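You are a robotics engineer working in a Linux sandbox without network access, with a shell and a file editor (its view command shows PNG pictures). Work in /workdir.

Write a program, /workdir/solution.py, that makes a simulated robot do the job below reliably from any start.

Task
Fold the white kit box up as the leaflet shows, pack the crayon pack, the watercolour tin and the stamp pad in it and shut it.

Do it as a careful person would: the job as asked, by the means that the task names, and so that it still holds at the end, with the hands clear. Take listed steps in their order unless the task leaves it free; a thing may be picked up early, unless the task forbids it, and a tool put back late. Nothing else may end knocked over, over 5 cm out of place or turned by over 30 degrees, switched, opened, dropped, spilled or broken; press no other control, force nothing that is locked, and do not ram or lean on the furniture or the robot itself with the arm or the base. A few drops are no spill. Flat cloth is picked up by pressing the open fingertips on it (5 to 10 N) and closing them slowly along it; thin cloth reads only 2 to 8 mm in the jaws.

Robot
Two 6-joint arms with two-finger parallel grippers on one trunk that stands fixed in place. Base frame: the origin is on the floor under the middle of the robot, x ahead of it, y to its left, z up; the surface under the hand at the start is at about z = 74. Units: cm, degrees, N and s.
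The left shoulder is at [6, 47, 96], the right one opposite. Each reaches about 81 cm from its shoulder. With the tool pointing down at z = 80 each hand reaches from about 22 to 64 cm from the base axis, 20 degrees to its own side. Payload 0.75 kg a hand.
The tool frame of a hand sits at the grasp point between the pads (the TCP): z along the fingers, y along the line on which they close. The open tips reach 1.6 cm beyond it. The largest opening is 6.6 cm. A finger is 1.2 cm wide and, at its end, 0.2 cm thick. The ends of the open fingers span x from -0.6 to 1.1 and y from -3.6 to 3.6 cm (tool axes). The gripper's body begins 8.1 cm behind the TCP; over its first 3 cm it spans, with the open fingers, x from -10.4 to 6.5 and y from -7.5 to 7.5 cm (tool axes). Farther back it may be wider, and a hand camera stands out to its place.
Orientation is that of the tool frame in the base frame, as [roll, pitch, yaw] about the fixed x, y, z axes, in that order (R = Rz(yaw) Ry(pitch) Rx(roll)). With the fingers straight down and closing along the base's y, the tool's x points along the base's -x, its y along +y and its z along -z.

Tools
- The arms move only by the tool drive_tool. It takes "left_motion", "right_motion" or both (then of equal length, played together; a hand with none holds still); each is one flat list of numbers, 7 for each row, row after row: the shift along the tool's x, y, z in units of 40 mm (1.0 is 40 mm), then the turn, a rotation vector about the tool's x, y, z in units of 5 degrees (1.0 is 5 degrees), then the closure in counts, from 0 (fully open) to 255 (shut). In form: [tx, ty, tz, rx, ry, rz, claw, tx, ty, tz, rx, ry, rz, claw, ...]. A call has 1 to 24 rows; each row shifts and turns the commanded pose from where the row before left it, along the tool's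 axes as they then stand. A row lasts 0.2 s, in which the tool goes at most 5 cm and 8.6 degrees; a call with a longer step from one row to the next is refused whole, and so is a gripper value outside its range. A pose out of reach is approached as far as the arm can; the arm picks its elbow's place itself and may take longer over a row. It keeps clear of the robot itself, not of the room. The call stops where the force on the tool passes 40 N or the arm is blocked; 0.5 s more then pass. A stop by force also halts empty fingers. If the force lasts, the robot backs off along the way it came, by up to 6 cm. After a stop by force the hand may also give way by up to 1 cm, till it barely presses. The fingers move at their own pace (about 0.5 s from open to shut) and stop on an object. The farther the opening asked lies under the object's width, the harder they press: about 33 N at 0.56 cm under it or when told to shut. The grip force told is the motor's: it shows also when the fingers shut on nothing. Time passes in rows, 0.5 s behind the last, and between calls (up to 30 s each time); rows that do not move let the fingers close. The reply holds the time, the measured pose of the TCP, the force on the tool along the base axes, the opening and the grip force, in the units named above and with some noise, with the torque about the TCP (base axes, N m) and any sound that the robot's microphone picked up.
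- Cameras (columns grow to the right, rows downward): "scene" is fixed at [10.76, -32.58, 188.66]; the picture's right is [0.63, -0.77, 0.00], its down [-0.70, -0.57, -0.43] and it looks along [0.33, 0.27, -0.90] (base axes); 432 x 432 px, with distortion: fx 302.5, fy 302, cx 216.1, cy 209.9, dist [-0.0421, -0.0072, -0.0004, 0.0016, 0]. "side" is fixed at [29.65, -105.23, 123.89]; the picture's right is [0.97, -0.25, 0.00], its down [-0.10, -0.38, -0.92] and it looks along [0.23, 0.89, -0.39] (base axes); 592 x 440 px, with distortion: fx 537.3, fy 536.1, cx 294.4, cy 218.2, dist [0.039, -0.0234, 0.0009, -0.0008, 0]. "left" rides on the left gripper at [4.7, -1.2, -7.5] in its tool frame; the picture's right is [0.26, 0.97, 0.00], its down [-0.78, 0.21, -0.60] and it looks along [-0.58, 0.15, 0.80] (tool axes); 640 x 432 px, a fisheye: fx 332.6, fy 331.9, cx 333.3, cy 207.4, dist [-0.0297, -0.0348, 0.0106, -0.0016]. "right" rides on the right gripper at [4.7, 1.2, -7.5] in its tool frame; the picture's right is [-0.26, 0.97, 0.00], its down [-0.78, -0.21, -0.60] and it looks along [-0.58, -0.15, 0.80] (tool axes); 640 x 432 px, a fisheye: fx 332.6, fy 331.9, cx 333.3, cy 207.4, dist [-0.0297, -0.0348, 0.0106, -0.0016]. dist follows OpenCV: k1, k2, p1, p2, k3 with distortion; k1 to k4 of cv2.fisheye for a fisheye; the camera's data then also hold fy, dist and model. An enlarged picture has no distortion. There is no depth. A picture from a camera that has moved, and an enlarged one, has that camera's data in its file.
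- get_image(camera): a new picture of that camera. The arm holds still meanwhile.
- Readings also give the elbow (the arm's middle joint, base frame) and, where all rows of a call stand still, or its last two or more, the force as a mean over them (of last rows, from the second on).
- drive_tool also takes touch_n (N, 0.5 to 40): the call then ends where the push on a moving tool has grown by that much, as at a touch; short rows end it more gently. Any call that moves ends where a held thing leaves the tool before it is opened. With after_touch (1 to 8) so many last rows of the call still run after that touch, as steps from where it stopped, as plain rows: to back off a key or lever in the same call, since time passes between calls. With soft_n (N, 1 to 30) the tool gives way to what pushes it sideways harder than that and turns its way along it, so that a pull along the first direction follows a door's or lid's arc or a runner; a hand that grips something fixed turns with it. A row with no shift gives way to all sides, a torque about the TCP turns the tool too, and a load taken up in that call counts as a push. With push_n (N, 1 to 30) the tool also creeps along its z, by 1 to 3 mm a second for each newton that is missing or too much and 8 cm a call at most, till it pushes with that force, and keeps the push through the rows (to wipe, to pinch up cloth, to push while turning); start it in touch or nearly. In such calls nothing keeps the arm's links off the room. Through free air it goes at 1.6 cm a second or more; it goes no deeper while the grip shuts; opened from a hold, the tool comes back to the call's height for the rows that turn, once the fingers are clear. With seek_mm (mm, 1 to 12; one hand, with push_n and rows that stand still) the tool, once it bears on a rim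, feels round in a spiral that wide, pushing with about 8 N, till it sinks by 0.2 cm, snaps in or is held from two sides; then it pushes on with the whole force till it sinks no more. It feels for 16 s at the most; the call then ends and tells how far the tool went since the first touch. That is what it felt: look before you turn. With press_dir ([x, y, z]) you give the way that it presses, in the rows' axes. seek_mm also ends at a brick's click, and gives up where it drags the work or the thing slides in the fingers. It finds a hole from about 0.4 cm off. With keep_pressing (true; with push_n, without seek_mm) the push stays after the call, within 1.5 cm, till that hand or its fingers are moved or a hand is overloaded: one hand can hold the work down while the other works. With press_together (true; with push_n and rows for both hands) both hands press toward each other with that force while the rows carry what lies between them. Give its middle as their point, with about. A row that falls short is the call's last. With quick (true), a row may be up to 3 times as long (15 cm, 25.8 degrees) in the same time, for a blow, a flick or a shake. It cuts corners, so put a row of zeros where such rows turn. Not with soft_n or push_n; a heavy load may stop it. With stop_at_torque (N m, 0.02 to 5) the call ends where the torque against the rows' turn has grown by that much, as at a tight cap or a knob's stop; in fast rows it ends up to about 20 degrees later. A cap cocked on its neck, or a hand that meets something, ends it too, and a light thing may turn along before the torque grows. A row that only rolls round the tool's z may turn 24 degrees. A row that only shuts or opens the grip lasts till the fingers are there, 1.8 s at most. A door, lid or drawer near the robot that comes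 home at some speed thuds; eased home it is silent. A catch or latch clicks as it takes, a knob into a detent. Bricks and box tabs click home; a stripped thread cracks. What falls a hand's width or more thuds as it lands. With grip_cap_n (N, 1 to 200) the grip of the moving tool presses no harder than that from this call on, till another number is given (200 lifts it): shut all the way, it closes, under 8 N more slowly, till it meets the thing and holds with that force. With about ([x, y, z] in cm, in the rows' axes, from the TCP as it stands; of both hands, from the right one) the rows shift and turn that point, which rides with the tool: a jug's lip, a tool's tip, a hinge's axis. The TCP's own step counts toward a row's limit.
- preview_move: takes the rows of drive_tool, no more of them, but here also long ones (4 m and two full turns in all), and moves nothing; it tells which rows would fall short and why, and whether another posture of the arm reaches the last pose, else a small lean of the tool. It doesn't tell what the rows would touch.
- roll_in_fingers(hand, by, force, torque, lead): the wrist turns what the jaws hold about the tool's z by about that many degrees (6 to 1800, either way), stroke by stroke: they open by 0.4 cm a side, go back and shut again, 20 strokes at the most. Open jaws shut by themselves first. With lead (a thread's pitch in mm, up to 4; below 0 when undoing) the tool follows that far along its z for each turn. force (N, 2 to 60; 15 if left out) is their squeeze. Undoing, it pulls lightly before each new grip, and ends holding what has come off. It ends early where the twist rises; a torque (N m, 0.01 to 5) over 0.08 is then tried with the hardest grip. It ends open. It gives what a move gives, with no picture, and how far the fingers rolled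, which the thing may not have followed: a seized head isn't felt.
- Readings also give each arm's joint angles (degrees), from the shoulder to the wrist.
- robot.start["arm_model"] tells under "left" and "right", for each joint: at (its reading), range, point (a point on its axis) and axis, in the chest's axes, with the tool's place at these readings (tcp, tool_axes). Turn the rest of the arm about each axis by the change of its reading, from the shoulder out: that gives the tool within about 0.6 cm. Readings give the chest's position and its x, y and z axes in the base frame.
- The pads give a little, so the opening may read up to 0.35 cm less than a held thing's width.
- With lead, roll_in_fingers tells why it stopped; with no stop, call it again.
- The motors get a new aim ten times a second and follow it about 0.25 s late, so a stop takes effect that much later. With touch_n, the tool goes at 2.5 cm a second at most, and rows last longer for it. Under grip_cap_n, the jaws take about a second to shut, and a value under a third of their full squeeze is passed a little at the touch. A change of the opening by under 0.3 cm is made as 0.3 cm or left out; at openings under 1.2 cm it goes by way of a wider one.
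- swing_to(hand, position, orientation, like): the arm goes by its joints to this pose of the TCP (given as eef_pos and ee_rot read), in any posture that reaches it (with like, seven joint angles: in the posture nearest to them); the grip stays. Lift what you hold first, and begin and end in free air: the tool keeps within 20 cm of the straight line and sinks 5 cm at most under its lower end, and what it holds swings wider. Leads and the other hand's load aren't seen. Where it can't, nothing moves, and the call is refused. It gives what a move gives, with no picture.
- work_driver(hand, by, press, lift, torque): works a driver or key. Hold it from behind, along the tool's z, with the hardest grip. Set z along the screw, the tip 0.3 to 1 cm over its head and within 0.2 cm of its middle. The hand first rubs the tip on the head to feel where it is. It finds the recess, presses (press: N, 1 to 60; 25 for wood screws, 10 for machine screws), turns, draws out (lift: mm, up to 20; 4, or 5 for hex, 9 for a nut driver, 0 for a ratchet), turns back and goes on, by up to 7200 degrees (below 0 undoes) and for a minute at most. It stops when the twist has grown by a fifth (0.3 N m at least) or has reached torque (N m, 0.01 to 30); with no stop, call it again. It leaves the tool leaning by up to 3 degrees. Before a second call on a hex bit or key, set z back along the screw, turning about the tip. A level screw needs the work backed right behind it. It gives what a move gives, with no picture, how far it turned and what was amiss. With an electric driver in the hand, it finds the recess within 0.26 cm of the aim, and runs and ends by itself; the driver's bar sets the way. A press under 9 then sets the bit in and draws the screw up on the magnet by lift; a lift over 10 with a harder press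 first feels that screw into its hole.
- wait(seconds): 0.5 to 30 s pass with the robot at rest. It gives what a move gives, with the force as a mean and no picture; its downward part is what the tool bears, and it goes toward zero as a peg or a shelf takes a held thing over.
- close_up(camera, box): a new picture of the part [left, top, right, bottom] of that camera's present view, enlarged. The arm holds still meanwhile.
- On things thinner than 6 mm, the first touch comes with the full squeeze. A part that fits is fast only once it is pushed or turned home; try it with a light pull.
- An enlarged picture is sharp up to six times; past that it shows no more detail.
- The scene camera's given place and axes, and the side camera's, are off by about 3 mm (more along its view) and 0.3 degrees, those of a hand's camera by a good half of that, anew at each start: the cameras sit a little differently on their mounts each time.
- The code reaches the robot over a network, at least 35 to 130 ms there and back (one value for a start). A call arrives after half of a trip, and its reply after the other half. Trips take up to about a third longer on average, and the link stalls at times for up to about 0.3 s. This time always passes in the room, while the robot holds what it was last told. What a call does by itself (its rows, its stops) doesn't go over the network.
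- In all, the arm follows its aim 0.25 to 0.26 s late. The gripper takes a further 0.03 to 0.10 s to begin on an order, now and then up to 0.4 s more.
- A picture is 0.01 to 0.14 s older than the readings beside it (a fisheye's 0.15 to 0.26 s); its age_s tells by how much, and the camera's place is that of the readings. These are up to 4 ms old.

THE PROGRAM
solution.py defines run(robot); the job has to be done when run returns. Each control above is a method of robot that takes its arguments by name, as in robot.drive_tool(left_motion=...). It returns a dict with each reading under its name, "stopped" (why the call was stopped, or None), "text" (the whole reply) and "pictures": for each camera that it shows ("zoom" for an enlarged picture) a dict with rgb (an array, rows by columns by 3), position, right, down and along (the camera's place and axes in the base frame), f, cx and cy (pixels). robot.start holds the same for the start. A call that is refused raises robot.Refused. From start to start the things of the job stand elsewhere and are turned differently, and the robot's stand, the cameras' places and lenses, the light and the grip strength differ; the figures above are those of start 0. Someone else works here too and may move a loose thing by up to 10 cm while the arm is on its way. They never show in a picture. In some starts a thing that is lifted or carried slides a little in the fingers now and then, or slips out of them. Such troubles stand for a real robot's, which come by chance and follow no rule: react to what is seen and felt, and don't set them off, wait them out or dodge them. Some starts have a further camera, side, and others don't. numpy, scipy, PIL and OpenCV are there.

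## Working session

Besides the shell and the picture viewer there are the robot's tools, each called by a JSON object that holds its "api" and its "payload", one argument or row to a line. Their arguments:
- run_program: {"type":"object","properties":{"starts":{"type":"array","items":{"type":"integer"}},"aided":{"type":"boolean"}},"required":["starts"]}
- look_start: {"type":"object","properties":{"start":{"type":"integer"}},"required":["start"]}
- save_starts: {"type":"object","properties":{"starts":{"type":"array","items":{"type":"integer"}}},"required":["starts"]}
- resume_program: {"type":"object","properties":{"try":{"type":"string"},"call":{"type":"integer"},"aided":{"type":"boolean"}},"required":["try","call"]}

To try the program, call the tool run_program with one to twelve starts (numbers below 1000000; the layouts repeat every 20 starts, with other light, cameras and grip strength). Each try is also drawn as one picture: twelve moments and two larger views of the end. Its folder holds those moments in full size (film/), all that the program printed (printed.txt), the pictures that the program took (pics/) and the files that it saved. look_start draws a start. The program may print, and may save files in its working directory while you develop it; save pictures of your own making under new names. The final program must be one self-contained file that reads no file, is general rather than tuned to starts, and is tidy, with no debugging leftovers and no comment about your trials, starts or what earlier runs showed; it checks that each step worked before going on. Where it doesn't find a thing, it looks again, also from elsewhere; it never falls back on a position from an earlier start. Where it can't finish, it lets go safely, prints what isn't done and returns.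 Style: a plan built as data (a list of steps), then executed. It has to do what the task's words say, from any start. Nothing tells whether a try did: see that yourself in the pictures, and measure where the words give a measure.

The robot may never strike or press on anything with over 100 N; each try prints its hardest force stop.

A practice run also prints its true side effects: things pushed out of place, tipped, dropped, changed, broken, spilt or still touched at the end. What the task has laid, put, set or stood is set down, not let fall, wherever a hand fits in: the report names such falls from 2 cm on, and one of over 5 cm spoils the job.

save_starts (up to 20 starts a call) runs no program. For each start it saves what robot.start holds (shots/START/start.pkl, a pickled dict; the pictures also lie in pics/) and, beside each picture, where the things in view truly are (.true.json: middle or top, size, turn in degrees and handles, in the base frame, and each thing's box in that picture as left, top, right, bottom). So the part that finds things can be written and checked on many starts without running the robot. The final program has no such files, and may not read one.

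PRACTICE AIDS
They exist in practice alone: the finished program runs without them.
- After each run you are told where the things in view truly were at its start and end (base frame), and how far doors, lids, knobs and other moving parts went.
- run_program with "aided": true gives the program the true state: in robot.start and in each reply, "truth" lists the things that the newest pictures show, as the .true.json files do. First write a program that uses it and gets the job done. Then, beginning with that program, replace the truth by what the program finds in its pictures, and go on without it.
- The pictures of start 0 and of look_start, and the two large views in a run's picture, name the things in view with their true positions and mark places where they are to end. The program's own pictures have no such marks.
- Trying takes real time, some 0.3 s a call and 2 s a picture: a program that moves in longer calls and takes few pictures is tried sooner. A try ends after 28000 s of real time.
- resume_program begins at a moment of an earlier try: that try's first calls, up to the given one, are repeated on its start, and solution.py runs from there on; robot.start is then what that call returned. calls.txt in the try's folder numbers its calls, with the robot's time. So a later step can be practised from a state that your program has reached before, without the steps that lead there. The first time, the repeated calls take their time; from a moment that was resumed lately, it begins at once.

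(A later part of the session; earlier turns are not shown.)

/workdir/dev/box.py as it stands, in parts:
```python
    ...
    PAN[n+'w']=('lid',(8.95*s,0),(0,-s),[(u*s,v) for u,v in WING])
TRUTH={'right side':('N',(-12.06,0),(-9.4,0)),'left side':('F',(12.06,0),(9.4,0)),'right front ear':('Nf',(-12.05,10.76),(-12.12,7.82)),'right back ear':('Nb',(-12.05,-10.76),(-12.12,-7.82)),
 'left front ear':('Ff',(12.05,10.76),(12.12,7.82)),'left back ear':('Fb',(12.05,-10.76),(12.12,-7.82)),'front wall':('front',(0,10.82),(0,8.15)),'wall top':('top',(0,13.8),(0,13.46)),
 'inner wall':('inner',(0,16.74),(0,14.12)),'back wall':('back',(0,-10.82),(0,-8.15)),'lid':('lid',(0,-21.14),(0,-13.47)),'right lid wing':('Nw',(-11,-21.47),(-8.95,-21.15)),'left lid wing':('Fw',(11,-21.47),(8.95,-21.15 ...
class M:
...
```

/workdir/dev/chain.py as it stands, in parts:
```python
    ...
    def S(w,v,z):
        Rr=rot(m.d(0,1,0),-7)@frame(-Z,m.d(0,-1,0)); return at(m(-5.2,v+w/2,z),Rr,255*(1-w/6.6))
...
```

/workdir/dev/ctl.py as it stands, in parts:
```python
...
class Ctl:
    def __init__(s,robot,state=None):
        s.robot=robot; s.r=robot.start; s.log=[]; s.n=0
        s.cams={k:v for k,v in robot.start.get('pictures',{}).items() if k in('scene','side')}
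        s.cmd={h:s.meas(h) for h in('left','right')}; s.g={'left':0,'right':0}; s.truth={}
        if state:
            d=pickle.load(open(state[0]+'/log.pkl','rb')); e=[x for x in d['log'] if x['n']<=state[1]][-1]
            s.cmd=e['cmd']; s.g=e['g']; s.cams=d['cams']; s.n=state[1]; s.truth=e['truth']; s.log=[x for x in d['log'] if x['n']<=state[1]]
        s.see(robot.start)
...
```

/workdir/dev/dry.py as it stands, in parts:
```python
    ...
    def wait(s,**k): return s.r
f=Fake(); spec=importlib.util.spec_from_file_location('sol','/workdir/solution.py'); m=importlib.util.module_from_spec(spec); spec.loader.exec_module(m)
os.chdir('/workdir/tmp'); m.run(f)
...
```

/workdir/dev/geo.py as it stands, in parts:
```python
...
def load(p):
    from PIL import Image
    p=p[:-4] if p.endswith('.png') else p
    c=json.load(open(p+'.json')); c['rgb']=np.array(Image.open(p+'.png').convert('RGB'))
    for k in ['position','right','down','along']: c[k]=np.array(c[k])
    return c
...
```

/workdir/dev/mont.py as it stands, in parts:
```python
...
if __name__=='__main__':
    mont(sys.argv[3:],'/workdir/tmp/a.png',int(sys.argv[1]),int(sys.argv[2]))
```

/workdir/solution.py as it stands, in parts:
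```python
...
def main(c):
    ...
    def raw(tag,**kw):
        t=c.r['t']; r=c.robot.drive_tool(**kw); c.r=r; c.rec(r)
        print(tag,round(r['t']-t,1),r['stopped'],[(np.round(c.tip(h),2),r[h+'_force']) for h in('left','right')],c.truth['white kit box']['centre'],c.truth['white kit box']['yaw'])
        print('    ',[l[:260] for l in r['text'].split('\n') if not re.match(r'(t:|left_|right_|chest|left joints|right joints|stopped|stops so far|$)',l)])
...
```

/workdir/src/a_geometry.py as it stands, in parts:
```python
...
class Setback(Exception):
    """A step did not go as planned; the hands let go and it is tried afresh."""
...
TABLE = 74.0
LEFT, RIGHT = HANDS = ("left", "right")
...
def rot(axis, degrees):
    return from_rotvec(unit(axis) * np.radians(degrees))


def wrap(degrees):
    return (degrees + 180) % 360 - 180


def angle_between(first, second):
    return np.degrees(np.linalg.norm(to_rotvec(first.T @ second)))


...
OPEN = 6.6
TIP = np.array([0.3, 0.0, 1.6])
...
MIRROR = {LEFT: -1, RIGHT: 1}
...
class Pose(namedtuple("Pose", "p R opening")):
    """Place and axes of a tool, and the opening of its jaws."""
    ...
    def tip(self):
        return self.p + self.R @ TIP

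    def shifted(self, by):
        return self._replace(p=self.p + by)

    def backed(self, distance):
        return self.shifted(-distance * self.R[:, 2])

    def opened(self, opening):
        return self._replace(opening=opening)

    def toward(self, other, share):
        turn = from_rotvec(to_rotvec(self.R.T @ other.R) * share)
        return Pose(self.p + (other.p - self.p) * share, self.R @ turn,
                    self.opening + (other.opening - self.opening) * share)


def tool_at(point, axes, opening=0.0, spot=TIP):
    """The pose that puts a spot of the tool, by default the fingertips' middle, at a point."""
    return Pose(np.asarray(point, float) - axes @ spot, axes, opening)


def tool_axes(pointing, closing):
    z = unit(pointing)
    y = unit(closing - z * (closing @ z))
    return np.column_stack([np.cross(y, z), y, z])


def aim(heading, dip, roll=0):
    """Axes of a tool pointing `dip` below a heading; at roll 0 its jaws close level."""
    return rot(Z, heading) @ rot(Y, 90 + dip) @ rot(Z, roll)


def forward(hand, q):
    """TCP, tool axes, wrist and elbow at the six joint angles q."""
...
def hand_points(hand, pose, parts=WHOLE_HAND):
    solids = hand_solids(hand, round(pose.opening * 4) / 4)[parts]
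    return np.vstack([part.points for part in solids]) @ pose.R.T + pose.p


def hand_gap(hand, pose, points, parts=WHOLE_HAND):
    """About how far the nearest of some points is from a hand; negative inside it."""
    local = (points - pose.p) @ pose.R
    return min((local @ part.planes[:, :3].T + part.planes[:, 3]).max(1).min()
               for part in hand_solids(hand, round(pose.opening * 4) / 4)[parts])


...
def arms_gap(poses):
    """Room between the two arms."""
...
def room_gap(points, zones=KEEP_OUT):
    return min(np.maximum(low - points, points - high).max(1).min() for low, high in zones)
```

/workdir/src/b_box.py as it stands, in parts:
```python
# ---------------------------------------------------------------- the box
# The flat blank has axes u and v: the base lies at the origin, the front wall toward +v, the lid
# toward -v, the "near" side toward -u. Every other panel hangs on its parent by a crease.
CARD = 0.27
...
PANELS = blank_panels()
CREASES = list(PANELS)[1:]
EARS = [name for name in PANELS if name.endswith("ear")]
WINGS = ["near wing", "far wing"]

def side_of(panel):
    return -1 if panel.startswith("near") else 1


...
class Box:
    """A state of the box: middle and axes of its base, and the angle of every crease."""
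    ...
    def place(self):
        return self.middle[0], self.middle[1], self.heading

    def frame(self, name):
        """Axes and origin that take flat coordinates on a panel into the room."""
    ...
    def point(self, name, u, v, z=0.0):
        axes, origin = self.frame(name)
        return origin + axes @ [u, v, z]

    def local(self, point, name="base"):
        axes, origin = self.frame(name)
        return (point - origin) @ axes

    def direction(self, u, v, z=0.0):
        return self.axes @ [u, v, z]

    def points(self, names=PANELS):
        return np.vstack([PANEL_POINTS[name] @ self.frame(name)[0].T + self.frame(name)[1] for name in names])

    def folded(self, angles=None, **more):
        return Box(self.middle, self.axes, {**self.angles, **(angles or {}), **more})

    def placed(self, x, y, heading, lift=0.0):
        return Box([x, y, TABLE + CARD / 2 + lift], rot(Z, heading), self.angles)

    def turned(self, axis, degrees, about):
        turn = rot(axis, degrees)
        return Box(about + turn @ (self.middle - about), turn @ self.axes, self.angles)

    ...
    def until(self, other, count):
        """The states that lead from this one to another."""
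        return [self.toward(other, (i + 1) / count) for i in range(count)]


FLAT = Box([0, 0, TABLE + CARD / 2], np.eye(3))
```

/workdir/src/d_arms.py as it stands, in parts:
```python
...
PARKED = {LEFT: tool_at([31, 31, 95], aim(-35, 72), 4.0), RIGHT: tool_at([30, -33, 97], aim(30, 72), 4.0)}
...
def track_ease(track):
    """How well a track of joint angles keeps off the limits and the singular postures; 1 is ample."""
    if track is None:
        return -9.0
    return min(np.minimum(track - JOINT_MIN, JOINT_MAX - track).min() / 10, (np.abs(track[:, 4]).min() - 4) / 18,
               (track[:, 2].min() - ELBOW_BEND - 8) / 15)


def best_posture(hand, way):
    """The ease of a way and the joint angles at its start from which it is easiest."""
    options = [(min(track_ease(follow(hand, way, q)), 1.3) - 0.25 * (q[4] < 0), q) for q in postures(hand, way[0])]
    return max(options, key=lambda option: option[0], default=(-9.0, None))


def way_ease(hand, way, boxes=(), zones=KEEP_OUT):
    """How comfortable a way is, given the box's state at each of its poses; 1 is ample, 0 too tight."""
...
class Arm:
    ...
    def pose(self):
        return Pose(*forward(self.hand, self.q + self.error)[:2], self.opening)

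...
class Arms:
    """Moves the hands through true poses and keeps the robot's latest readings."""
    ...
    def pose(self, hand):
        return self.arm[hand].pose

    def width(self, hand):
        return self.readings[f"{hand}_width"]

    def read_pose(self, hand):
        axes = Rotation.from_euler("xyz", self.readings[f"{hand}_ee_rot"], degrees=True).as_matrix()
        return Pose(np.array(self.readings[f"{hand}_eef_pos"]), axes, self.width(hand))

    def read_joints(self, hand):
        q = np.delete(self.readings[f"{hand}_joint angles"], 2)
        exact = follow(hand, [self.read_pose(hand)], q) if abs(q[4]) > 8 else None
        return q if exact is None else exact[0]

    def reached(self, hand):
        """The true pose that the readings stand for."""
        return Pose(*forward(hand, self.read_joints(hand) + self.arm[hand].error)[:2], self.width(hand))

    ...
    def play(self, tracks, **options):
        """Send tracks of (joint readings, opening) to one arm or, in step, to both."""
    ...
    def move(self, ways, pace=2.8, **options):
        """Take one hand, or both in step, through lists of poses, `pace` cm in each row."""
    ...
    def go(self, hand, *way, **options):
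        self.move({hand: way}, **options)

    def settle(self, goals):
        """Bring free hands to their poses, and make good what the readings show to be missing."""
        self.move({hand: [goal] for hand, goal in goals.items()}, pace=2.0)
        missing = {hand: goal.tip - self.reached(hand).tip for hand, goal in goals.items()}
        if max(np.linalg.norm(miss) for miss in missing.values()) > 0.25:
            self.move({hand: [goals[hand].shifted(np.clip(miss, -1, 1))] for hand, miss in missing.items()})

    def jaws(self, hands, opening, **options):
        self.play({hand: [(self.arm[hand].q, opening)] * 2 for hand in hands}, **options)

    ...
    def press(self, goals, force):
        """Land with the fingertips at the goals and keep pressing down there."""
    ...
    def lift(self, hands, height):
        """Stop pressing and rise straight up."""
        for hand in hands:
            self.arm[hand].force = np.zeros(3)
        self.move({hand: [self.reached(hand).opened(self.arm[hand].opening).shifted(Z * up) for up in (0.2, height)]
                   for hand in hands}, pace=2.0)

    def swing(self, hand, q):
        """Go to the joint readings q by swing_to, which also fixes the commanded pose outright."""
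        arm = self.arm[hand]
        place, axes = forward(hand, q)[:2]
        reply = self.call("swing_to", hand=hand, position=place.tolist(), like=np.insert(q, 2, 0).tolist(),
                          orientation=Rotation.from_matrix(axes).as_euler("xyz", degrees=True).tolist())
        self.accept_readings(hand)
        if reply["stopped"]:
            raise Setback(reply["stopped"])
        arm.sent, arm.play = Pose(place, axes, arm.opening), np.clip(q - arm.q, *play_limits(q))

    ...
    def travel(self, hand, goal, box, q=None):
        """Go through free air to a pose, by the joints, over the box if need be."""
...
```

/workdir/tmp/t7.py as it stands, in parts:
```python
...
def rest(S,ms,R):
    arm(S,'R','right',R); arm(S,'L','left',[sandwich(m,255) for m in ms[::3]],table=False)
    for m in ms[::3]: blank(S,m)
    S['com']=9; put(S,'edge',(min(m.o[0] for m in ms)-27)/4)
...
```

```bash
cd /workdir; for r in 066_start4 066_start0 065_start4; do echo $r $(ls runs/$r/pics/*.png | wc -l) $(grep -c -E "get_image|close_up" runs/$r/calls.txt); done; tail -5 runs/066_start4/calls.txt | cut -c1-200; ls runs/066_start4/pics | tail -5; cat runs/066_start4/out.txt | head -60 | cut -c1-200
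```

```text
066_start4 28 24
066_start0 14 10
065_start4 2 120
78 117.2 s drive_tool
79 117.4 s get_image
80 121.3 s drive_tool
81 121.4 s get_image
82 125.1 s drive_tool
087_scene.png
092_scene.json
092_scene.png
094_scene.json
094_scene.png
[1]  o [39.1 -1.5 74.1] th 20.9 up [ 0. -0.] 
[4]  l tip [33.94 12.99 74.42] err [ 0.38 -0.02  1.25] F [-6.3, 7.8, 21.9] w 0.0 q [ 52  31 109  -7  28  17]
[4]  r tip [ 50.   -28.51  74.51] err [0.42 0.54 1.23] F [-5.4, -3.7, 12.7] w 0.0 q [ 21  36  98   7  35 -24]
[5]  o [39.2 -1.6 74.1] th 21 up [-0.  0.] 
    [(array([ 0.3, 15.5,  0.3]), [-6.3, 7.8, 21.9]), (array([  0.5, -29. ,   0.4]), [-5.4, -3.7, 12.7])]
[7]  o [37.5 -3.2 74.2] th 24 up [-0. -0.] 
    [(array([-0.1, 15.2,  0.3]), [5.7, 8.4, 17.9]), (array([  0.3, -29. ,   0.3]), [9.0, 3.2, 11.0])]
[9]  o [36.2 -4.1 74.2] th 25 up [-0. -0.] 
    [(array([-0.4, 15.2,  0.3]), [6.9, 7.4, 19.9]), (array([  0.2, -29.1,   0.3]), [10.5, 3.0, 10.1])]
[12] dragged o [36.2 -4.1 74.2] th 25 up [0. 0.] 
  CLOSE room 16 left (np.float64(-0.1), 'platform')
  CLOSE room 17 left (np.float64(-0.1), 'platform')
  CLOSE room 18 left (np.float64(0.3), 'platform')
  CLOSE room 19 left (np.float64(0.4), 'platform')
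pinched 0.43
[23]  o [35.8 -3.9 75.3] th 25 up [-0.  6.] front=8 top=10 inner=11 Nb=2 back=3 lid=2
[26] prebent o [41.7 -6.1 74.2] th 14 up [0. 0.] front=3 top=14 inner=91 Nb=1 back=-0 lid=0
   left tip on inner [-7.7 15.8 -0.3] z [-0.29 -0.95 -0.14] y [ 0.06  0.12 -0.99] F [-7.2, 11.3, 3.8] err [0.4 0.3 0.1]
[28] grip left 110 3.75 [5.0, -6.2, -3.0]
[30] rest o [41.4 -5.5 74.2] th 11 up [ 0. -0.] front=1 top=4 inner=51
[36] grip left 255 0.19 [-3.2, 3.8, 5.5]
[37] handle o [41.5 -5.2 74.2] th 12 up [0. 0.] front=-1 top=2 inner=54
   left tip on inner [-6.  15.3  0.2] z [-0. -1. -0.] y [ 0.03  0.   -1.  ] F [-3.2, 3.8, 5.5] err [0.2 0.1 0.2]
[39] tilted o [44.8 -5.  82.6] th 15 up [-36.   0.] top=4 back=-1 F=2
   left tip on inner [-6.  15.4 -0.1] z [-0.06 -1.   -0.02] y [ 0.05  0.01 -1.  ] F [-7.5, 4.4, 0.5] err [-0.1  0.3 -0.1]
[44] grip right 255 0.19 [-1.3, -3.3, 2.1]
[45] both o [45.2 -4.9 83. ] th 15 up [-36.  -2.] N=-2 front=3 lid=-1
   right tip on N [-11.2  -0.6  -0.4] z [ 1.    0.09 -0.02] y [-0.03  0.08 -1.  ] F [-1.3, -3.3, 2.1] err [-0.  -0.   0.6]
[46] grip left 110 3.78 [-5.2, 2.7, -0.1]
[49] right only o [45.2 -4.8 83. ] th 15 up [-36.  -3.] front=1 inner=51
[51] 90 o [ 38.6 -17.1  74.6] th 2 up [-1. -2.] N=87 front=2
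   right tip on N [-11.6   0.5  -0. ] z [ 0.99  0.14 -0.04] y [-0.05  0.09 -0.99] F [-0.2, 0.0, 2.8] err [0.4 0.7 1.1]
[54] 140 o [ 38.1 -17.7  74.5] th 1 up [-0. -2.] Nf=-7 N=140 Nb=-7 Fb=1
   right tip on N [-11.8   1.   -0.3] z [ 0.99  0.15 -0.06] y [-0.07  0.05 -1.  ] F [-5.9, -4.0, 3.8] err [0.1 0.3 0.7]
[56] grip right 110 3.78 [-2.6, -3.8, 3.1]
[59] rest o [ 40.5 -12.7  74.2] th 10 up [-0. -0.] Nf=-1 N=80 front=0 Nb=-1 back=-0 lid=0
[64] grip left 255 0.19 [-5.1, 4.5, 4.2]
[65] handle o [ 41.1 -12.9  74.4] th 12 up [-1. -0.] 
   left tip on inner [ 6.3 15.6 -0. ] z [-0.   -1.   -0.01] y [ 0.05  0.01 -1.  ] F [-5.1, 4.5, 4.2] err [0.1 0.5 0. ]
[67] tilted o [ 30.1 -14.9  85.8] th 7 up [65. -1.] front=1 inner=54
   left tip on inner [ 6.9 15.3 -0.3] z [ 0.05 -1.   -0.  ] y [ 0.06  0.01 -1.  ] F [1.5, -2.8, 0.0] err [ 0.3  0.2 -0.9]
[74] grip right 255 0.19 [6.7, 4.2, -0.3]
[75] both o [ 30.5 -14.8  85.7] th 8 up [65. -0.] N=79 inner=52 back=4 lid=1
   right tip on F [10.2 -0.9  0.2] z [-0.95  0.3   0.01] y [-0.02 -0.03 -1.  ] F [6.7, 4.2, -0.3] err [ 0.1 -0.  -0.8]
[76] grip left 110 3.78 [0.2, -2.4, -1.2]
[79] right only o [ 30.4 -14.8  85.8] th 8 up [65. -0.] inner=51
[81] 90 o [ 34.2 -19.9  75.3] th 32 up [6. 1.] back=2 F=81 Fb=-0
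   right tip on F [10.1 -1.2 -0.3] z [-0.96  0.28 -0.08] y [ 0.06 -0.08 -1.  ] F [3.7, 1.6, 3.4] err [0.4 0.4 1.2]
  STOP stopped in row 14 (right hand): the force on the tool passed its limit at 49 N (the readings are from after th
real 223.7682809829712
Traceback (most recent call last):
  File "/workdir/dev/ctl.py", line 15, in runner
    try: main(c)
         ~~~~^^^
  File "solution.py", line 6, in main
    try: tray(c)
         ~~~~^^^
  File "/workdir/dev/chain.py", line 40, in tray
    m=prebend(c,m); m=near(c,m); m=far(c,m); m=ears1(c,m); m=ears2(c,m)
                                   ~~~^^^^^
```

```bash
cd /workdir; cat > src/c_vision.py <<'EOF'
EOF
cat > src/e_steps.py <<'EOF'


# ---------------------------------------------------------------- handling the box

# A pinch on a panel: where the fingertips lie on it and which way the tool points along it, both
# in the flat blank's axes, and whether the tool's y is the panel's inward (1) or outward normal.
Grip = namedtuple("Grip", "hand panel spot heading face")
UNDERSIDE = np.array([0.85, 0.0, 1.6])


def pinch(box, grip, opening=0.0):
    axes = box.frame(grip.panel)[0]
    return tool_at(box.point(grip.panel, *grip.spot),
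                   tool_axes(axes @ rot(Z, grip.heading)[:, 0], axes[:, 2] * grip.face), opening)


def off_the_table(pose, clearance=0.7):
    lowest = pose.tip[2] - abs(pose.R[2, 1]) * (pose.opening / 2 + 0.2) - abs(pose.R[2, 0]) * 0.5
    return pose.shifted(Z * max(0.0, TABLE + clearance - lowest))


def grip_way(grip, states, opening=4.0, depth=6.0):
    return [pinch(states[0], grip, opening).backed(depth)] + [pinch(state, grip) for state in states]


def grip_ease(grip, states):
    return way_ease(grip.hand, grip_way(grip, states), [states[0], *states])


def distance_to(box, place):
    """How far the box's corners are from where they would be at a place."""
    return np.hypot(*(box.middle[:2] - place[:2])) + abs(wrap(box.heading - place[2])) / 4


class Job:
    """The arms, the eyes and the latest state of the box, with the moves that all steps share."""

    def __init__(self, robot):
        self.arms = Arms(robot)
        self.eyes = Eyes(self.arms)
        self.box = None

    def see(self, expected=None, hands=()):
        self.box = self.eyes.find_box(expected or self.box, hands)
        return self.box

    def approach(self, ways):
        """Bring hands to the starts of their ways, which are functions of the box, and look there."""
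        for _ in range(3):
            before = {hand: way(self.box) for hand, way in ways.items()}
            for hand, way in before.items():
                self.arms.travel(hand, way[0], self.box, best_posture(hand, way)[1])
            self.see(hands=list(ways))
            starts = {hand: way(self.box)[0] for hand, way in ways.items()}
            if all(np.linalg.norm(starts[hand].p - before[hand][0].p) < 2.5 for hand in ways):
                return self.arms.move({hand: [start] for hand, start in starts.items()})
        raise Setback("the box keeps moving")

    def take(self, grips, states=lambda box: [], opening=4.5, depth=6.0):
        """Pinch panels, in postures that suit the states through which they are to be carried."""
        self.approach({grip.hand: lambda box, grip=grip: grip_way(grip, [box, *states(box)], opening, depth)
                       for grip in grips})
        self.arms.settle({grip.hand: off_the_table(pinch(self.box, grip, opening)) for grip in grips})
        self.arms.jaws([grip.hand for grip in grips], 0.0)
        self.check_hold(grips)
        return self.see()

    def check_hold(self, grips):
        for grip in grips:
            if not 0.08 < self.arms.width(grip.hand) < 1.0:
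                raise Setback(f"the {grip.hand} hand does not hold the {grip.panel}")

    def carry(self, grips, states, pace=2.5):
        """Lead the pinched panels through states of the box."""
        ways = {}
        for grip in grips:
            held, axes = self.arms.reached(grip.hand), self.box.frame(grip.panel)[0]
            spot = self.box.local(held.p, grip.panel)
            ways[grip.hand] = [Pose(state.point(grip.panel, *spot), state.frame(grip.panel)[0] @ axes.T @ held.R, 0.0)
                               for state in states]
        self.arms.move(ways, pace)
        self.box = states[-1]
        self.check_hold(grips)

    def release(self, hands, opening=3.2, depth=6.0):
        self.arms.jaws(hands, opening)
        self.arms.move({hand: [self.arms.pose(hand).backed(depth)] for hand in hands})

    def hold_down(self, hand, spot, axes, force):
        """Keep a spot of the blank on the table with the shut fingertips; `axes` turn with the box."""
        def finger(box):
            return tool_at(box(*spot, CARD), rot(Z, box.heading) @ axes)
        self.approach({hand: lambda box: [finger(box).shifted(Z * 8), finger(box)]})
        self.arms.press({hand: finger(self.box)}, force)

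    def park(self, hands=HANDS):
        for hand in hands:
            self.arms.park(hand, self.box)


# ---------------------------------------------------------------- the steps

def drag(job, place):
    """Slide the flat blank under two fingertips; the right one goes on pressing."""
    arms = job.arms

    def finger(box, spot, axes):
        return tool_at(box(*spot, CARD), axes)

    def easiest(hand, spots):
        options = [(spot, aim(40 * MIRROR[hand], dip)) for spot in spots for dip in (78, 68, 58)]
        states = [job.box, *job.box.until(job.box.placed(*place), 2)]
        return max(options, key=lambda option: min(1.0, way_ease(hand, [finger(box, *option) for box in states])))

    contacts = {LEFT: easiest(LEFT, [(0, 14.5), (0, 10), (-4, 10), (4, 10)]),
                RIGHT: easiest(RIGHT, [(0, -28), (-4, -26), (-4, -21)])}
    job.approach({hand: lambda box, contact=contact: [finger(box, *contact).shifted(Z * 8), finger(box, *contact)]
                  for hand, contact in contacts.items()})
    arms.press({hand: finger(job.box, *contact) for hand, contact in contacts.items()}, 6)
    goal = job.box.placed(*place)
    for _ in range(6):
        box = job.see()
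        spots = {hand: box.local(arms.reached(hand).tip) for hand in HANDS}
        if max(np.linalg.norm(spots[hand][:2] - contacts[hand][0]) for hand in HANDS) > 4:
            break
        shifts = {hand: (goal(*spot) - box(*spot)) * [1, 1, 0] for hand, spot in spots.items()}
        if max(np.linalg.norm(shift) for shift in shifts.values()) < 0.5:
            arms.lift([LEFT], 7)
            return
        arms.move({hand: [arms.pose(hand).shifted(shift)] for hand, shift in shifts.items()}, pace=1.5)
        job.box = goal
    raise Setback("the blank does not follow the fingers")


def make_handle(job, overhang_at, bend_at):
    """Pinch the inner wall where it overhangs the table, and crease it so that it stands up."""
    arms, handle = job.arms, Grip(LEFT, "inner", (-7.7, 15.8), -90, -1)
    drag(job, overhang_at)
    box = job.see()
    axes, lower_tip = aim(-100, 55, -120), TIP + Y * OPEN / 2
    outside = tool_at(box(-7.2, 19.1, -CARD / 2) + Y * 1.5, axes, OPEN, lower_tip)
    arms.travel(LEFT, outside.shifted([1, 1, 6]), box)
    arms.settle({LEFT: outside.shifted(Z * 1.5)})
    arms.go(LEFT, *(outside.shifted(by) for by in ([0, 0, -1.5], [0, -3, -1.5], [0, -4.2, 1])), pace=0.7)
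    start = arms.pose(LEFT).p + axes @ lower_tip
    arms.go(LEFT, *(tool_at(start + Z * 4 * f ** 0.7 - box.direction(0, f), rot(box.direction(1, 0), -20 * f) @ axes,
                            OPEN * (1 - f), TIP + Y * OPEN * (1 - f) / 2) for f in np.linspace(0, 1, 7)[1:]))
    arms.jaws([LEFT], 0.0)
    job.check_hold([handle])
    arms.lift([RIGHT], 7)
    job.park([RIGHT])
    box = job.see(box.turned(box.direction(1, 0), 6, box(0, -13)).folded(front=7, top=10, inner=11))
    flat = FLAT.placed(*bend_at, 0.3)
    job.carry([handle], box.until(flat.folded(top=10, inner=60), 2) + [flat.folded(top=14, inner=98)], pace=2.0)
    arms.wait(3)
    job.carry([handle], [FLAT.placed(*bend_at).folded(top=5, inner=60)], pace=2.0)
    job.release([LEFT])


def tilted(box, side, degrees, pivot=14.0):
    """The box with one side raised, turned about a line on its other side."""
    return box.turned(box.direction(0, 1), -side * degrees, box(-pivot * side, 0))


def raise_side(job, wall, heading, tilt, tilt_at, fold_at, leave_at):
    """The left hand tilts the blank by its handle; the right hand takes a side wall and overbends it."""
    side = side_of(wall)
    handle, grip = Grip(LEFT, "inner", (6 * side, 16.0), -90, -1), Grip(RIGHT, wall, (11 * side, -1), heading, -1)

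    def raising(box):
        return [tilted(box.toward(box.placed(*tilt_at), f), side, tilt * f) for f in (0.25, 0.5, 0.75, 1)]

    def lowering(box):
        start, end = box.placed(*tilt_at), box.placed(*fold_at, 0.3)
        return [tilted(start.toward(end, f), side, tilt * (1 - f), 11.4 + 2 * side).folded({wall: 90 * f ** 0.8})
                for f in np.linspace(0, 1, 9)[1:]]

    job.carry([handle], raising(job.take([handle], raising, opening=3.2)))
    job.see()
    job.take([grip], lowering, opening=OPEN, depth=6.5)
    job.release([LEFT])
    job.park([LEFT])
    job.carry([grip], lowering(job.see()))
    box = job.see()
    upright = box.placed(*fold_at, 0.3).folded({wall: 90})
    over = upright.folded({wall: 136})
    job.carry([grip], box.until(over, 4))
    job.arms.wait(4)
    job.carry([grip], over.until(upright, 3) + upright.until(box.placed(*leave_at, 0.1).folded({wall: 84}), 2))
    job.release([RIGHT])
    job.park([RIGHT])


def fold_ears(job, grips, fold_at, leave_at):
    """Overbend two ears that lie crosswise, one in each hand."""
    def bent(box, place, angle):
        return box.placed(*place).folded({grip.panel: angle for grip in grips})

    def folding(box):
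        return box.until(bent(box, fold_at, 142), 12)

    box = job.take(grips, folding, opening=5.0)
    job.carry(grips, folding(box))
    job.arms.wait(3)
    eased = bent(box, fold_at, 84)
    job.carry(grips, job.box.until(eased, 6) + eased.until(bent(box, leave_at, 84), 6))
    job.release(HANDS, 2.7)
    job.park()


def tipped(box, degrees, unbend):
    """The tray turned up about the back crease, while the back wall and the lid stay flat."""
    inner = box.angles["inner"] - unbend * degrees / 90
    return box.folded(back=degrees, lid=0, inner=inner).turned(box.direction(1, 0), degrees, box(0, -8.15))


def crease_back(job, handle, finger, tip_at, leave_at):
    """Tip the tray while the back wall is held down, so that the lid comes to stand off the table."""
    def tipping(box):
        return [tipped(box.placed(*tip_at), degrees, 30) for degrees in np.linspace(0, 86, 9)[1:]]

    def sliding(box):
        return box.until(box.placed(*tip_at, 0.2), 3) + [box.placed(*tip_at)]

    job.carry([handle], sliding(job.take([handle], lambda box: sliding(box) + tipping(box), opening=3.2)))
    job.hold_down(RIGHT, (0, -13), finger, 10)
    box = job.see()
    states = [tipped(box.placed(*box.place), degrees, 30) for degrees in np.linspace(0, 86, 9)[1:]]
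    job.carry([handle], states)
    job.arms.wait(3)
    job.see()
    job.carry([handle], states[-2:3:-1])
    job.arms.lift([RIGHT], 8)
    job.park([RIGHT])
    down = box.placed(*box.place, 0.1).folded(back=42)
    job.carry([handle], [state.folded(back=46) for state in states[3::-1]]
              + down.until(down.placed(*leave_at).folded(inner=62), 4))
    job.release([LEFT])


def raise_front(job):
    """Crease the front wall by the handle, while the right hand holds the base down."""
    handle = Grip(LEFT, "inner", (0, 16.1), -90, -1)

    def raising(box):
        half, up = box.folded(front=45, inner=45), box.folded(front=88, inner=15)
        return box.until(half, 4) + half.until(up, 4)

    job.hold_down(RIGHT, (0, -3), aim(75, 64, 180), 14)
    job.carry([handle], raising(job.take([handle], raising, opening=3.2)), pace=2.0)
    job.arms.wait(2)
    job.release([LEFT], depth=5.0)
    job.box = job.box.folded(front=42, inner=40)


def roll_over(job):
    """Roll the inner wall over the front ears and squeeze it home until its tabs click."""
    arms = job.arms

    def pusher(box, front, top, inner):
        spot = box.folded(front=front, top=top, inner=inner).point("inner", 6, 17.1, -CARD / 2)
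        return tool_at(spot, aim(box.heading - 100, 40), 0.0, UNDERSIDE)

    def straddle(box, opening, v, z):
        axes = rot(box.direction(0, 1), -7) @ tool_axes(-Z, box.direction(0, -1))
        return tool_at(box(-5.2, v + opening / 2, z), axes, opening)

    def rolling(box):
        now = pusher(box, *(box.angles[name] for name in ("front", "top", "inner")))
        return [now.shifted(box.direction(0, 1.5))] + [pusher(box, *angles) for angles in ((50, 6, 58), (65, 7, 70), (75, 8, 87))]

    job.approach({LEFT: rolling})
    arms.go(LEFT, *rolling(job.box)[1:], pace=1.0)
    for stroke in range(9):
        if stroke < 7:
            arms.go(LEFT, arms.pose(LEFT).shifted(job.box.direction(0, 0.3, -1.0 if stroke < 3 else -0.5)), pace=0.5)
        arms.wait(5)
        angles = job.see().angles
        if angles["front"] + angles["top"] + angles["inner"] > 203:
            break
    arms.lift([RIGHT], 6)
    box = job.box.folded(front=87, top=12, inner=105)
    arms.travel(RIGHT, straddle(box, 6, 4.6, 8), box)
    arms.settle({RIGHT: straddle(box, 6, 4.6, 5.6)})
    arms.go(RIGHT, *(straddle(box, *stage) for stage in ((5.5, 4.9, 3.7), (4.2, 5.7, 2.7), (2.6, 6.7, 2.1))), pace=1.0)
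    for _ in range(8):
        arms.jaws([RIGHT], 0.0)
        arms.wait(1)
        if job.see().angles["top"] > 78:
            break
        if np.linalg.norm(arms.readings["left_force"]) < 29:
            arms.go(LEFT, arms.pose(LEFT).shifted(-Z * 0.5), pace=0.5)
        arms.jaws([RIGHT], 1.4)
        arms.wait(4)
    arms.jaws([RIGHT], 3.5)
    arms.lift([RIGHT], 8)
    arms.go(LEFT, *(arms.reached(LEFT).opened(0).shifted(job.box.direction(0, *by)) for by in ((1, 2), (2.5, 8))))
    job.park()
EOF
cat > src/f_plan.py <<'EOF'


# ---------------------------------------------------------------- the plan

Step = namedtuple("Step", "name action settings done")


def at_least(**limits):
    return lambda job: all(job.box.angles[name.replace("_", " ")] >= limit for name, limit in limits.items())


def ear_grip(hand, ear, heading, face):
    return Grip(hand, ear, (12.3 * side_of(ear), 11.6 if "front" in ear else -11.6), heading, face)


PLAN = [
    Step("crease the inner wall as a handle", make_handle,
         dict(overhang_at=(36, -4, 25), bend_at=(41, -6, 10)), at_least(inner=35)),
    Step("raise the near side wall", raise_side,
         dict(wall="near", heading=5, tilt=38, tilt_at=(41, -6, 10), fold_at=(39, -17, 0), leave_at=(40.5, -13, 10)),
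         at_least(near=70)),
    Step("raise the far side wall", raise_side,
         dict(wall="far", heading=163, tilt=68, tilt_at=(40.5, -13, 10), fold_at=(34.5, -20, 30), leave_at=(36, -4, 20)),
         at_least(far=70)),
    Step("fold in the first two ears", fold_ears,
         dict(grips=[ear_grip(LEFT, "far front ear", 190, -1), ear_grip(RIGHT, "near back ear", 0, 1)],
              fold_at=(35, 1, 26), leave_at=(35.5, 1.5, -16)),
         at_least(far_front_ear=68, near_back_ear=68)),
    Step("fold in the other two ears", fold_ears,
         dict(grips=[ear_grip(LEFT, "near front ear", 5, -1), ear_grip(RIGHT, "far back ear", 175, 1)],
              fold_at=(36.5, -7.4, -21), leave_at=(38, -6, 0)),
         at_least(near_front_ear=68, far_back_ear=68)),
    Step("crease the back wall", crease_back,
         dict(handle=Grip(LEFT, "inner", (-6, 16.3), -45, -1), finger=aim(75, 45), tip_at=(38, 0, -25), leave_at=(37, -2, 12)),
         at_least(back=20)),
    Step("raise the front wall", raise_front, {}, at_least(front=25)),
    Step("roll the inner wall over", roll_over, {}, at_least(front=85, top=70, inner=80)),
]
TRIES = 1


def let_go(job):
    job.arms.lift(HANDS, 5)


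def carry_out(job, step):
    for _ in range(TRIES):
        if step.done(job):
            return True
        try:
            step.action(job, **step.settings)
        except Setback as setback:
            print(f"{step.name}: {setback}")
            let_go(job)
        job.see()
    return step.done(job)


def start(job):
    for hand in HANDS:
        job.arms.swing(hand, best_posture(hand, [PARKED[hand]])[1])
    job.see()


def run(robot):
    job = Job(robot)
    start(job)
    for number, step in enumerate(PLAN):
        if not carry_out(job, step):
            print("Not done:", "; ".join(rest.name for rest in PLAN[number:]))
            return
    print("The box is folded, packed and shut.")
EOF
cat > dev/hook.py <<'EOF'


# ================================================================ development hook
import sys, pickle, traceback, os, time
np.set_printoptions(suppress=True, linewidth=200, precision=2)
TRUTH = {'right side': ('near', (-12.06, 0), (-9.4, 0)), 'left side': ('far', (12.06, 0), (9.4, 0)),
         'right front ear': ('near front ear', (-12.05, 10.76), (-12.12, 7.82)), 'right back ear': ('near back ear', (-12.05, -10.76), (-12.12, -7.82)),
         'left front ear': ('far front ear', (12.05, 10.76), (12.12, 7.82)), 'left back ear': ('far back ear', (12.05, -10.76), (12.12, -7.82)),
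         'front wall': ('front', (0, 10.82), (0, 8.15)), 'wall top': ('top', (0, 13.8), (0, 13.46)), 'inner wall': ('inner', (0, 16.74), (0, 14.12)),
         'back wall': ('back', (0, -10.82), (0, -8.15)), 'lid': ('lid', (0, -21.14), (0, -13.47)),
         'right lid wing': ('near wing', (-11, -21.47), (-8.95, -21.15)), 'left lid wing': ('far wing', (11, -21.47), (8.95, -21.15))}
SHORT = {n: ''.join(w[0] for w in n.split()).upper() if ' ' in n else n for n in CREASES}


def from_truth(truth, fresh):
    a = {(TRUTH[n][0] if n in TRUTH else 'flap'): t['now'] for n, t in truth.items() if 'now' in t}
    m = Box([0, 0, 0], np.eye(3), a); A = []; B = []
    def chain(k): return k == 'base' or (any(TRUTH.get(n, [0])[0] == k for n in fresh) and chain(PANELS[k].parent))
    for n in fresh:
        t = truth[n]
        if n == 'white kit box' and 'centre' in t and t.get('size', [0, 0, 0])[2] < 0.5: A.append(np.zeros(3)); B.append(t['centre'])
        if n in TRUTH:
            k, ce, pv = TRUTH[n]
            if chain(PANELS[k].parent) and 'pivot' in t: A.append(m.point(k, *pv)); B.append(t['pivot'])
            if chain(k) and 'centre' in t: A.append(m.point(k, *ce)); B.append(t['centre'])
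    if len(A) < 3: return None
    A = np.array(A); B = np.array(B, float)
    R = Rotation.align_vectors(B - B.mean(0), A - A.mean(0))[0].as_matrix()
    return Box(B.mean(0) - R @ A.mean(0), R, a)


def brief(b, o=None):
    return (f"{np.round(b.middle, 1)} th {b.heading:.0f} up {np.round(np.degrees(np.arcsin(b.axes[2, :2])))} "
            + ' '.join(f'{SHORT[k]}={v:.0f}' for k, v in b.angles.items() if abs(v - (o.angles[k] if o else 0)) > 1.9))


class Spy:
    """counts calls and gathers the truth"""
    def __init__(s, robot):
        s.robot, s.start, s.Refused = robot, robot.start, robot.Refused
        s.n, s.truth, s.fresh, s.shots, s.t = 0, {}, [], [], 0
    def __getattr__(s, tool):
        def call(**k):
            try: r = getattr(s.robot, tool)(**k)
            except s.Refused as e: print('  REFUSED', tool, str(e)[:200]); raise
            s.n += 1; s.t = r.get('t', s.t)
            if tool in ('get_image', 'close_up'):
                s.shots.append((s.n, k['camera'], tool))
                for t in r.get('truth') or []:
                    n = t['name'].replace('white kit box ', ''); s.truth[n] = t
                    if n not in s.fresh: s.fresh.append(n)
            else:
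                s.fresh, s.shots = [], []
                extra = [l for l in r['text'].split('\n') if not re.match(r'(t:|left_|right_|chest|left joints|right joints|stops so far|$)', l)]
                if extra: print(f'  [{s.n}] TXT', ' | '.join(extra)[:200])
            return r
        return call


def hands_line(job, box):
    out = ''
    for h in HANDS:
        r = job.arms.reached(h)
        if hand_gap(h, r, box.points()) < 1.5:
            out += f" | {h[0].upper()} {np.round(box.local(r.tip), 1)} e{np.round(box.axes.T @ (r.tip - job.arms.pose(h).tip), 1)} F{np.round(box.axes.T @ job.arms.readings[h + '_force']).astype(int)} w{job.arms.width(h)}"
    return out


LOG = []
_see = Job.see
if 'Eyes' not in globals():
    class Eyes:
        def __init__(s, arms): s.arms = arms


def shoot(job, box, hands):
    for cam in ('scene', 'side'):
        c = job.arms.robot.cams.get(cam)
        if c is None: continue
        P = box.points() if box else np.array([[25, -40, 74], [65, 20, 74], [25, 40, 74], [65, -40, 74.]])
        d = P - c['position']; q = np.c_[d @ c['right'], d @ c['down']] / (d @ c['along'])[:, None] * c['f'] + [c['cx'], c['cy']]
        m = 5 * c['f'] / (d @ c['along']).mean(); H, W = c['rgb'].shape[:2]
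        lo, hi = np.clip(q.min(0) - m, 0, [W, H]), np.clip(q.max(0) + m, 0, [W, H])
        job.arms.robot.close_up(camera=cam, box=[int(x) for x in (*lo, *hi)])
    for h in hands: job.arms.robot.get_image(camera=h)


def dev_see(job, expected=None, hands=()):
    spy = job.arms.robot; expected = expected or job.box; fake = type(spy.robot).__name__ == 'Fake'
    if fake:
        job.box = expected or spy.robot.box; return job.box
    if MODE == 'truth':
        if PICTURES: shoot(job, expected, [h for h in HANDS if h in hands or (expected and hand_gap(h, job.arms.reached(h), expected.points()) < 1.5)])
        else: spy.get_image(camera='scene')
        true = job.box = from_truth(spy.truth, spy.fresh) or expected
    else:
        try: _see(job, expected, hands)
        finally: true = from_truth(spy.truth, spy.fresh) if spy.truth else None
    caller = sys._getframe(1).f_code.co_name
    line = f'[{spy.n}] {spy.t:.0f}s {caller}: {brief(true or job.box, LOG[-1]["shown"] if LOG else None)}{hands_line(job, true or job.box)}'
    if MODE != 'truth' and true:
        bad = {SHORT[k]: round(job.box.angles[k] - v) for k, v in true.angles.items() if abs(job.box.angles[k] - v) > 5}
        line += f' ## off {np.round(job.box.middle - true.middle, 1)} {angle_between(job.box.axes, true.axes):.0f}d {bad or ""}'
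    print(line, flush=True)
    plain = lambda b: b and (b.middle, b.axes, b.angles)
    LOG.append(dict(n=spy.n, caller=caller, step=STATE['step'], shots=list(spy.shots), hands=list(hands), shown=true or job.box, true=plain(true), expected=plain(expected), found=plain(job.box),
                    truth=dict(spy.truth), fresh=list(spy.fresh), joints={h: job.arms.read_joints(h) for h in HANDS}, error={h: job.arms.arm[h].error.copy() for h in HANDS},
                    readings={k: v for k, v in job.arms.readings.items() if k not in ('pictures', 'truth', 'arm_model')}))
    return job.box


Job.see = dev_see
STATE = {'step': 0}


def freeze(x):
    if isinstance(x, Box): return ('Box', x.middle, x.axes, x.angles)
    if isinstance(x, Pose): return ('Pose', *x)
    if isinstance(x, dict): return {k: freeze(v) for k, v in x.items()}
    return x


def thaw(x):
    if isinstance(x, tuple) and x and isinstance(x[0], str) and x[0] in ('Box', 'Pose'): return {'Box': Box, 'Pose': Pose}[x[0]](*x[1:])
    if isinstance(x, dict): return {k: thaw(v) for k, v in x.items()}
    return x


def mark(job, key):
    spy = job.arms.robot
    MARKS[key] = pickle.loads(pickle.dumps(dict(n=spy.n, truth=spy.truth, cams=spy.cams, arm={h: freeze(vars(a)) for h, a in job.arms.arm.items()}, clicks=job.arms.clicks,
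                      readings={k: v for k, v in job.arms.readings.items() if k not in ('pictures', 'truth')},
                      job=freeze({k: v for k, v in vars(job).items() if k not in ('arms', 'eyes')}), eyes=freeze({k: v for k, v in vars(job.eyes).items() if k != 'arms'}))))
    print(f'== mark {key} call {spy.n} t {spy.t:.0f}', flush=True)


MARKS = {}


def run(robot):
    old = sys.stdout; sys.stdout = open('out.txt', 'w'); spy = Spy(robot); t0 = time.time()
    try:
        first = 0
        if RESUME:
            MARKS.update(pickle.load(open(RESUME[0] + '/marks.pkl', 'rb'))); s = MARKS[RESUME[1]]
            spy.start = {**s['readings'], 'pictures': s['cams']}; job = Job(spy)
            spy.n, spy.truth, spy.cams, job.arms.clicks = s['n'], s['truth'], s['cams'], s['clicks']
            for h in HANDS: vars(job.arms.arm[h]).update(thaw(s['arm'][h]))
            vars(job).update(thaw(s['job'])); vars(job.eyes).update(thaw(s['eyes']))
            for k in [k for k, v in MARKS.items() if v['n'] > s['n']]: del MARKS[k]
            first = RESUME[1] if isinstance(RESUME[1], int) else len(PLAN)
        else:
            spy.cams = {k: v for k, v in robot.start['pictures'].items() if k in ('scene', 'side')}
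            job = Job(spy); start(job)
        for number in range(first, min(len(PLAN), LAST)):
            STATE['step'] = number; mark(job, number); print('==', PLAN[number].name)
            if not carry_out(job, PLAN[number]):
                print('NOT DONE', PLAN[number].name); break
        else:
            if first < min(len(PLAN), LAST): mark(job, min(len(PLAN), LAST))
            if 'extra' in globals(): extra(job)
        print('END', brief(job.box), 'real', round(time.time() - t0))
    except Exception:
        traceback.print_exc(file=sys.stdout)
    finally:
        for e in LOG: e.pop('shown', None)
        pickle.dump(MARKS, open('marks.pkl', 'wb')); pickle.dump(LOG, open('log.pkl', 'wb'))
        sys.stdout.close(); sys.stdout = old
EOF
cat > build.sh <<'EOF'
#!/bin/bash
# ./build.sh                 final program
# ./build.sh MODE [pics=1] [last=N] [resume=RUN:MARK] [extra=FILE]   with the development hook (MODE truth|vision)
cd /workdir; cat src/a_geometry.py src/b_box.py src/c_vision.py src/d_arms.py src/e_steps.py src/f_plan.py > solution.py
[ -z "$1" ] && exit
mode=$1; shift; pics=0; last=99; resume=; extra=
for a in "$@"; do eval "$a"; done
cat dev/hook.py >> solution.py
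echo "MODE, PICTURES, LAST, RESUME = '$mode', $pics, $last, None" >> solution.py
if [ -n "$resume" ]; then r=$(ls -d /workdir/runs/${resume%%:*}* | head -1); k=${resume##*:}; [[ $k =~ ^[0-9]+$ ]] || k="'$k'"
  echo "RESUME = ('$r', $k)" >> solution.py; python3 -c "import pickle;print('$(basename $r)', 'call', pickle.load(open('$r/marks.pkl','rb'))[$k]['n'])"; fi
[ -n "$extra" ] && cat $extra >> solution.py
true
EOF
chmod +x build.sh
cat > dev/dry2.py <<'EOF'
"""offline dry run of solution.py (truth build): python3 dev/dry2.py START ; V=1 prints all"""
import sys,os,pickle,json,re,time,importlib.util,numpy as np
from scipy.spatial.transform import Rotation as Rot
spec=importlib.util.spec_from_file_location('sol','/workdir/solution.py'); S=importlib.util.module_from_spec(spec); spec.loader.exec_module(S)
class Fake:
    class Refused(Exception): pass
    def __init__(s,n):
        s.start=pickle.load(open(f'/workdir/shots/{n}/start.pkl','rb'))
        T={t['name'].replace('white kit box ',''):t for t in json.load(open(f'/workdir/shots/{n}/pics/000_scene.true.json'))['things']}
        s.box=S.from_truth(T,list(T)); s.truth=T
        s.r={k:v for k,v in s.start.items() if k!='pictures'}
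        if S.RESUME: s.r=pickle.load(open(S.RESUME[0]+'/marks.pkl','rb'))[S.RESUME[1]]['readings']
        s.r['text']=''; s.r['stopped']=None; s.n=0; s.worst={}
    def put(s,h):
        a=s.job.arms.arm[h]; q=a.q; p,R=S.forward(h,q)[:2]; r=s.r=dict(s.r)
        r[h+'_eef_pos']=list(p); r[h+'_ee_rot']=list(Rot.from_matrix(R).as_euler('xyz',degrees=True)); r[h+'_joint angles']=list(np.insert(q,2,0)); r[h+'_width']=max(a.opening,0.3)
    def drive_tool(s,**k):
        s.n+=1; s.r['t']+=0.5+0.2*max(len(k.get(h+'_motion',[])) for h in S.HANDS)/7
        for h in S.HANDS:
            if h+'_motion' in k:
                for row in np.reshape(k[h+'_motion'],(-1,7)): assert np.linalg.norm(row[:3])<=1.25 and np.linalg.norm(row[3:6])<=1.72,row
                s.put(h)
        return s.r
    def swing_to(s,hand,like,**k): s.job.arms.arm[hand].q=np.delete(like,2); s.put(hand); return s.r
    def wait(s,seconds): s.r['t']+=seconds; return s.r
    def close_up(s,**k): return {'pictures':{'zoom':None}}
    def get_image(s,camera): return {'pictures':{camera:None}}
f=Fake(sys.argv[1]); init=S.Job.__init__
def grab(j,r): init(j,r); f.job=j
S.Job.__init__=grab; play=S.Arms.play
def check(a,tracks,**o):
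    who=[x.function for x in __import__('inspect').stack()[1:5] if x.function not in('move','go')][:2]
    n=len(next(iter(tracks.values()))); w={}
    for i in range(n):
        P={h:S.Pose(*S.forward(h,tracks[h][i][0])[:2],tracks[h][i][1]) if h in tracks else a.pose(h) for h in S.HANDS}
        w['arms']=min(w.get('arms',9),S.arms_gap(P)-1.5)
        for h in tracks:
            w[h+' room']=min(w.get(h+' room',9),S.room_gap(S.hand_points(h,P[h]))-0.5); w[h+' ease']=min(w.get(h+' ease',9),S.track_ease(np.array([tracks[h][i][0]]))-0.5)
            w[h+' table']=min(w.get(h+' table',9),S.hand_points(h,P[h],S.BODY_ONLY)[:,2].min()-74.7)
    bad={k:round(v,1) for k,v in w.items() if v<0}
    if bad: print('  CLOSE',who,bad)
    return play(a,tracks,**o)
S.Arms.play=check
S.carry_out=lambda job,step:(step.action(job,**step.settings),print('   ->',S.brief(job.box),round(f.r['t'])),True)[-1]
os.chdir('/workdir/tmp'); S.run(f)
print('\n'.join(l[:200] for l in open('out.txt').read().split('\n') if os.environ.get('V') or not l.startswith('== mark')))
EOF
./build.sh truth; time python3 dev/dry2.py 4
```

```text
== crease the inner wall as a handle
  CLOSE ['make_handle', '<lambda>'] {'left room': np.float64(-0.6)}
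  CLOSE ['make_handle', '<lambda>'] {'left room': np.float64(-0.2)}
  CLOSE ['jaws', 'make_handle'] {'left room': np.float64(-0.2)}
Traceback (most recent call last):
  File "/workdir/solution.py", line 1126, in run
    if not carry_out(job, PLAN[number]):
           ~~~~~~~~~^^^^^^^^^^^^^^^^^^^
  File "/workdir/dev/dry2.py", line 44, in <lambda>
    S.carry_out=lambda job,step:(step.action(job,**step.settings),print('   ->',S.brief(job.box),round(f.r['t'])),True)[-1]
                                 ~~~~~~~~~~~^^^^^^^^^^^^^^^^^^^^^
  File "/workdir/solution.py", line 753, in make_handle
    job.carry([handle], box.until(flat.folded(top=10, inner=60), 2) + [flat.folded(top=14, inner=98)], pace=2.0)
    ~~~~~~~~~^^^^^^^^^^^^^^^^^^^^^^^^^^^^^^^^^^^^^^^^^^^^^^^^^^^^^^^^^^^^^^^^^^^^^^^^^^^^^^^^^^^^^^^^^^^^^^^^^^^
  File "/workdir/solution.py", line 680, in carry
    self.arms.move(ways, pace)
    ~~~~~~~~~~~~~~^^^^^^^^^^^^
  File "/workdir/solution.py", line 497, in move
    raise Setback("a way is beyond the arm's joints")
sol.Setback: a way is beyond the arm's joints

real	0m1.212s
user	0m1.024s
sys	0m0.140s
```

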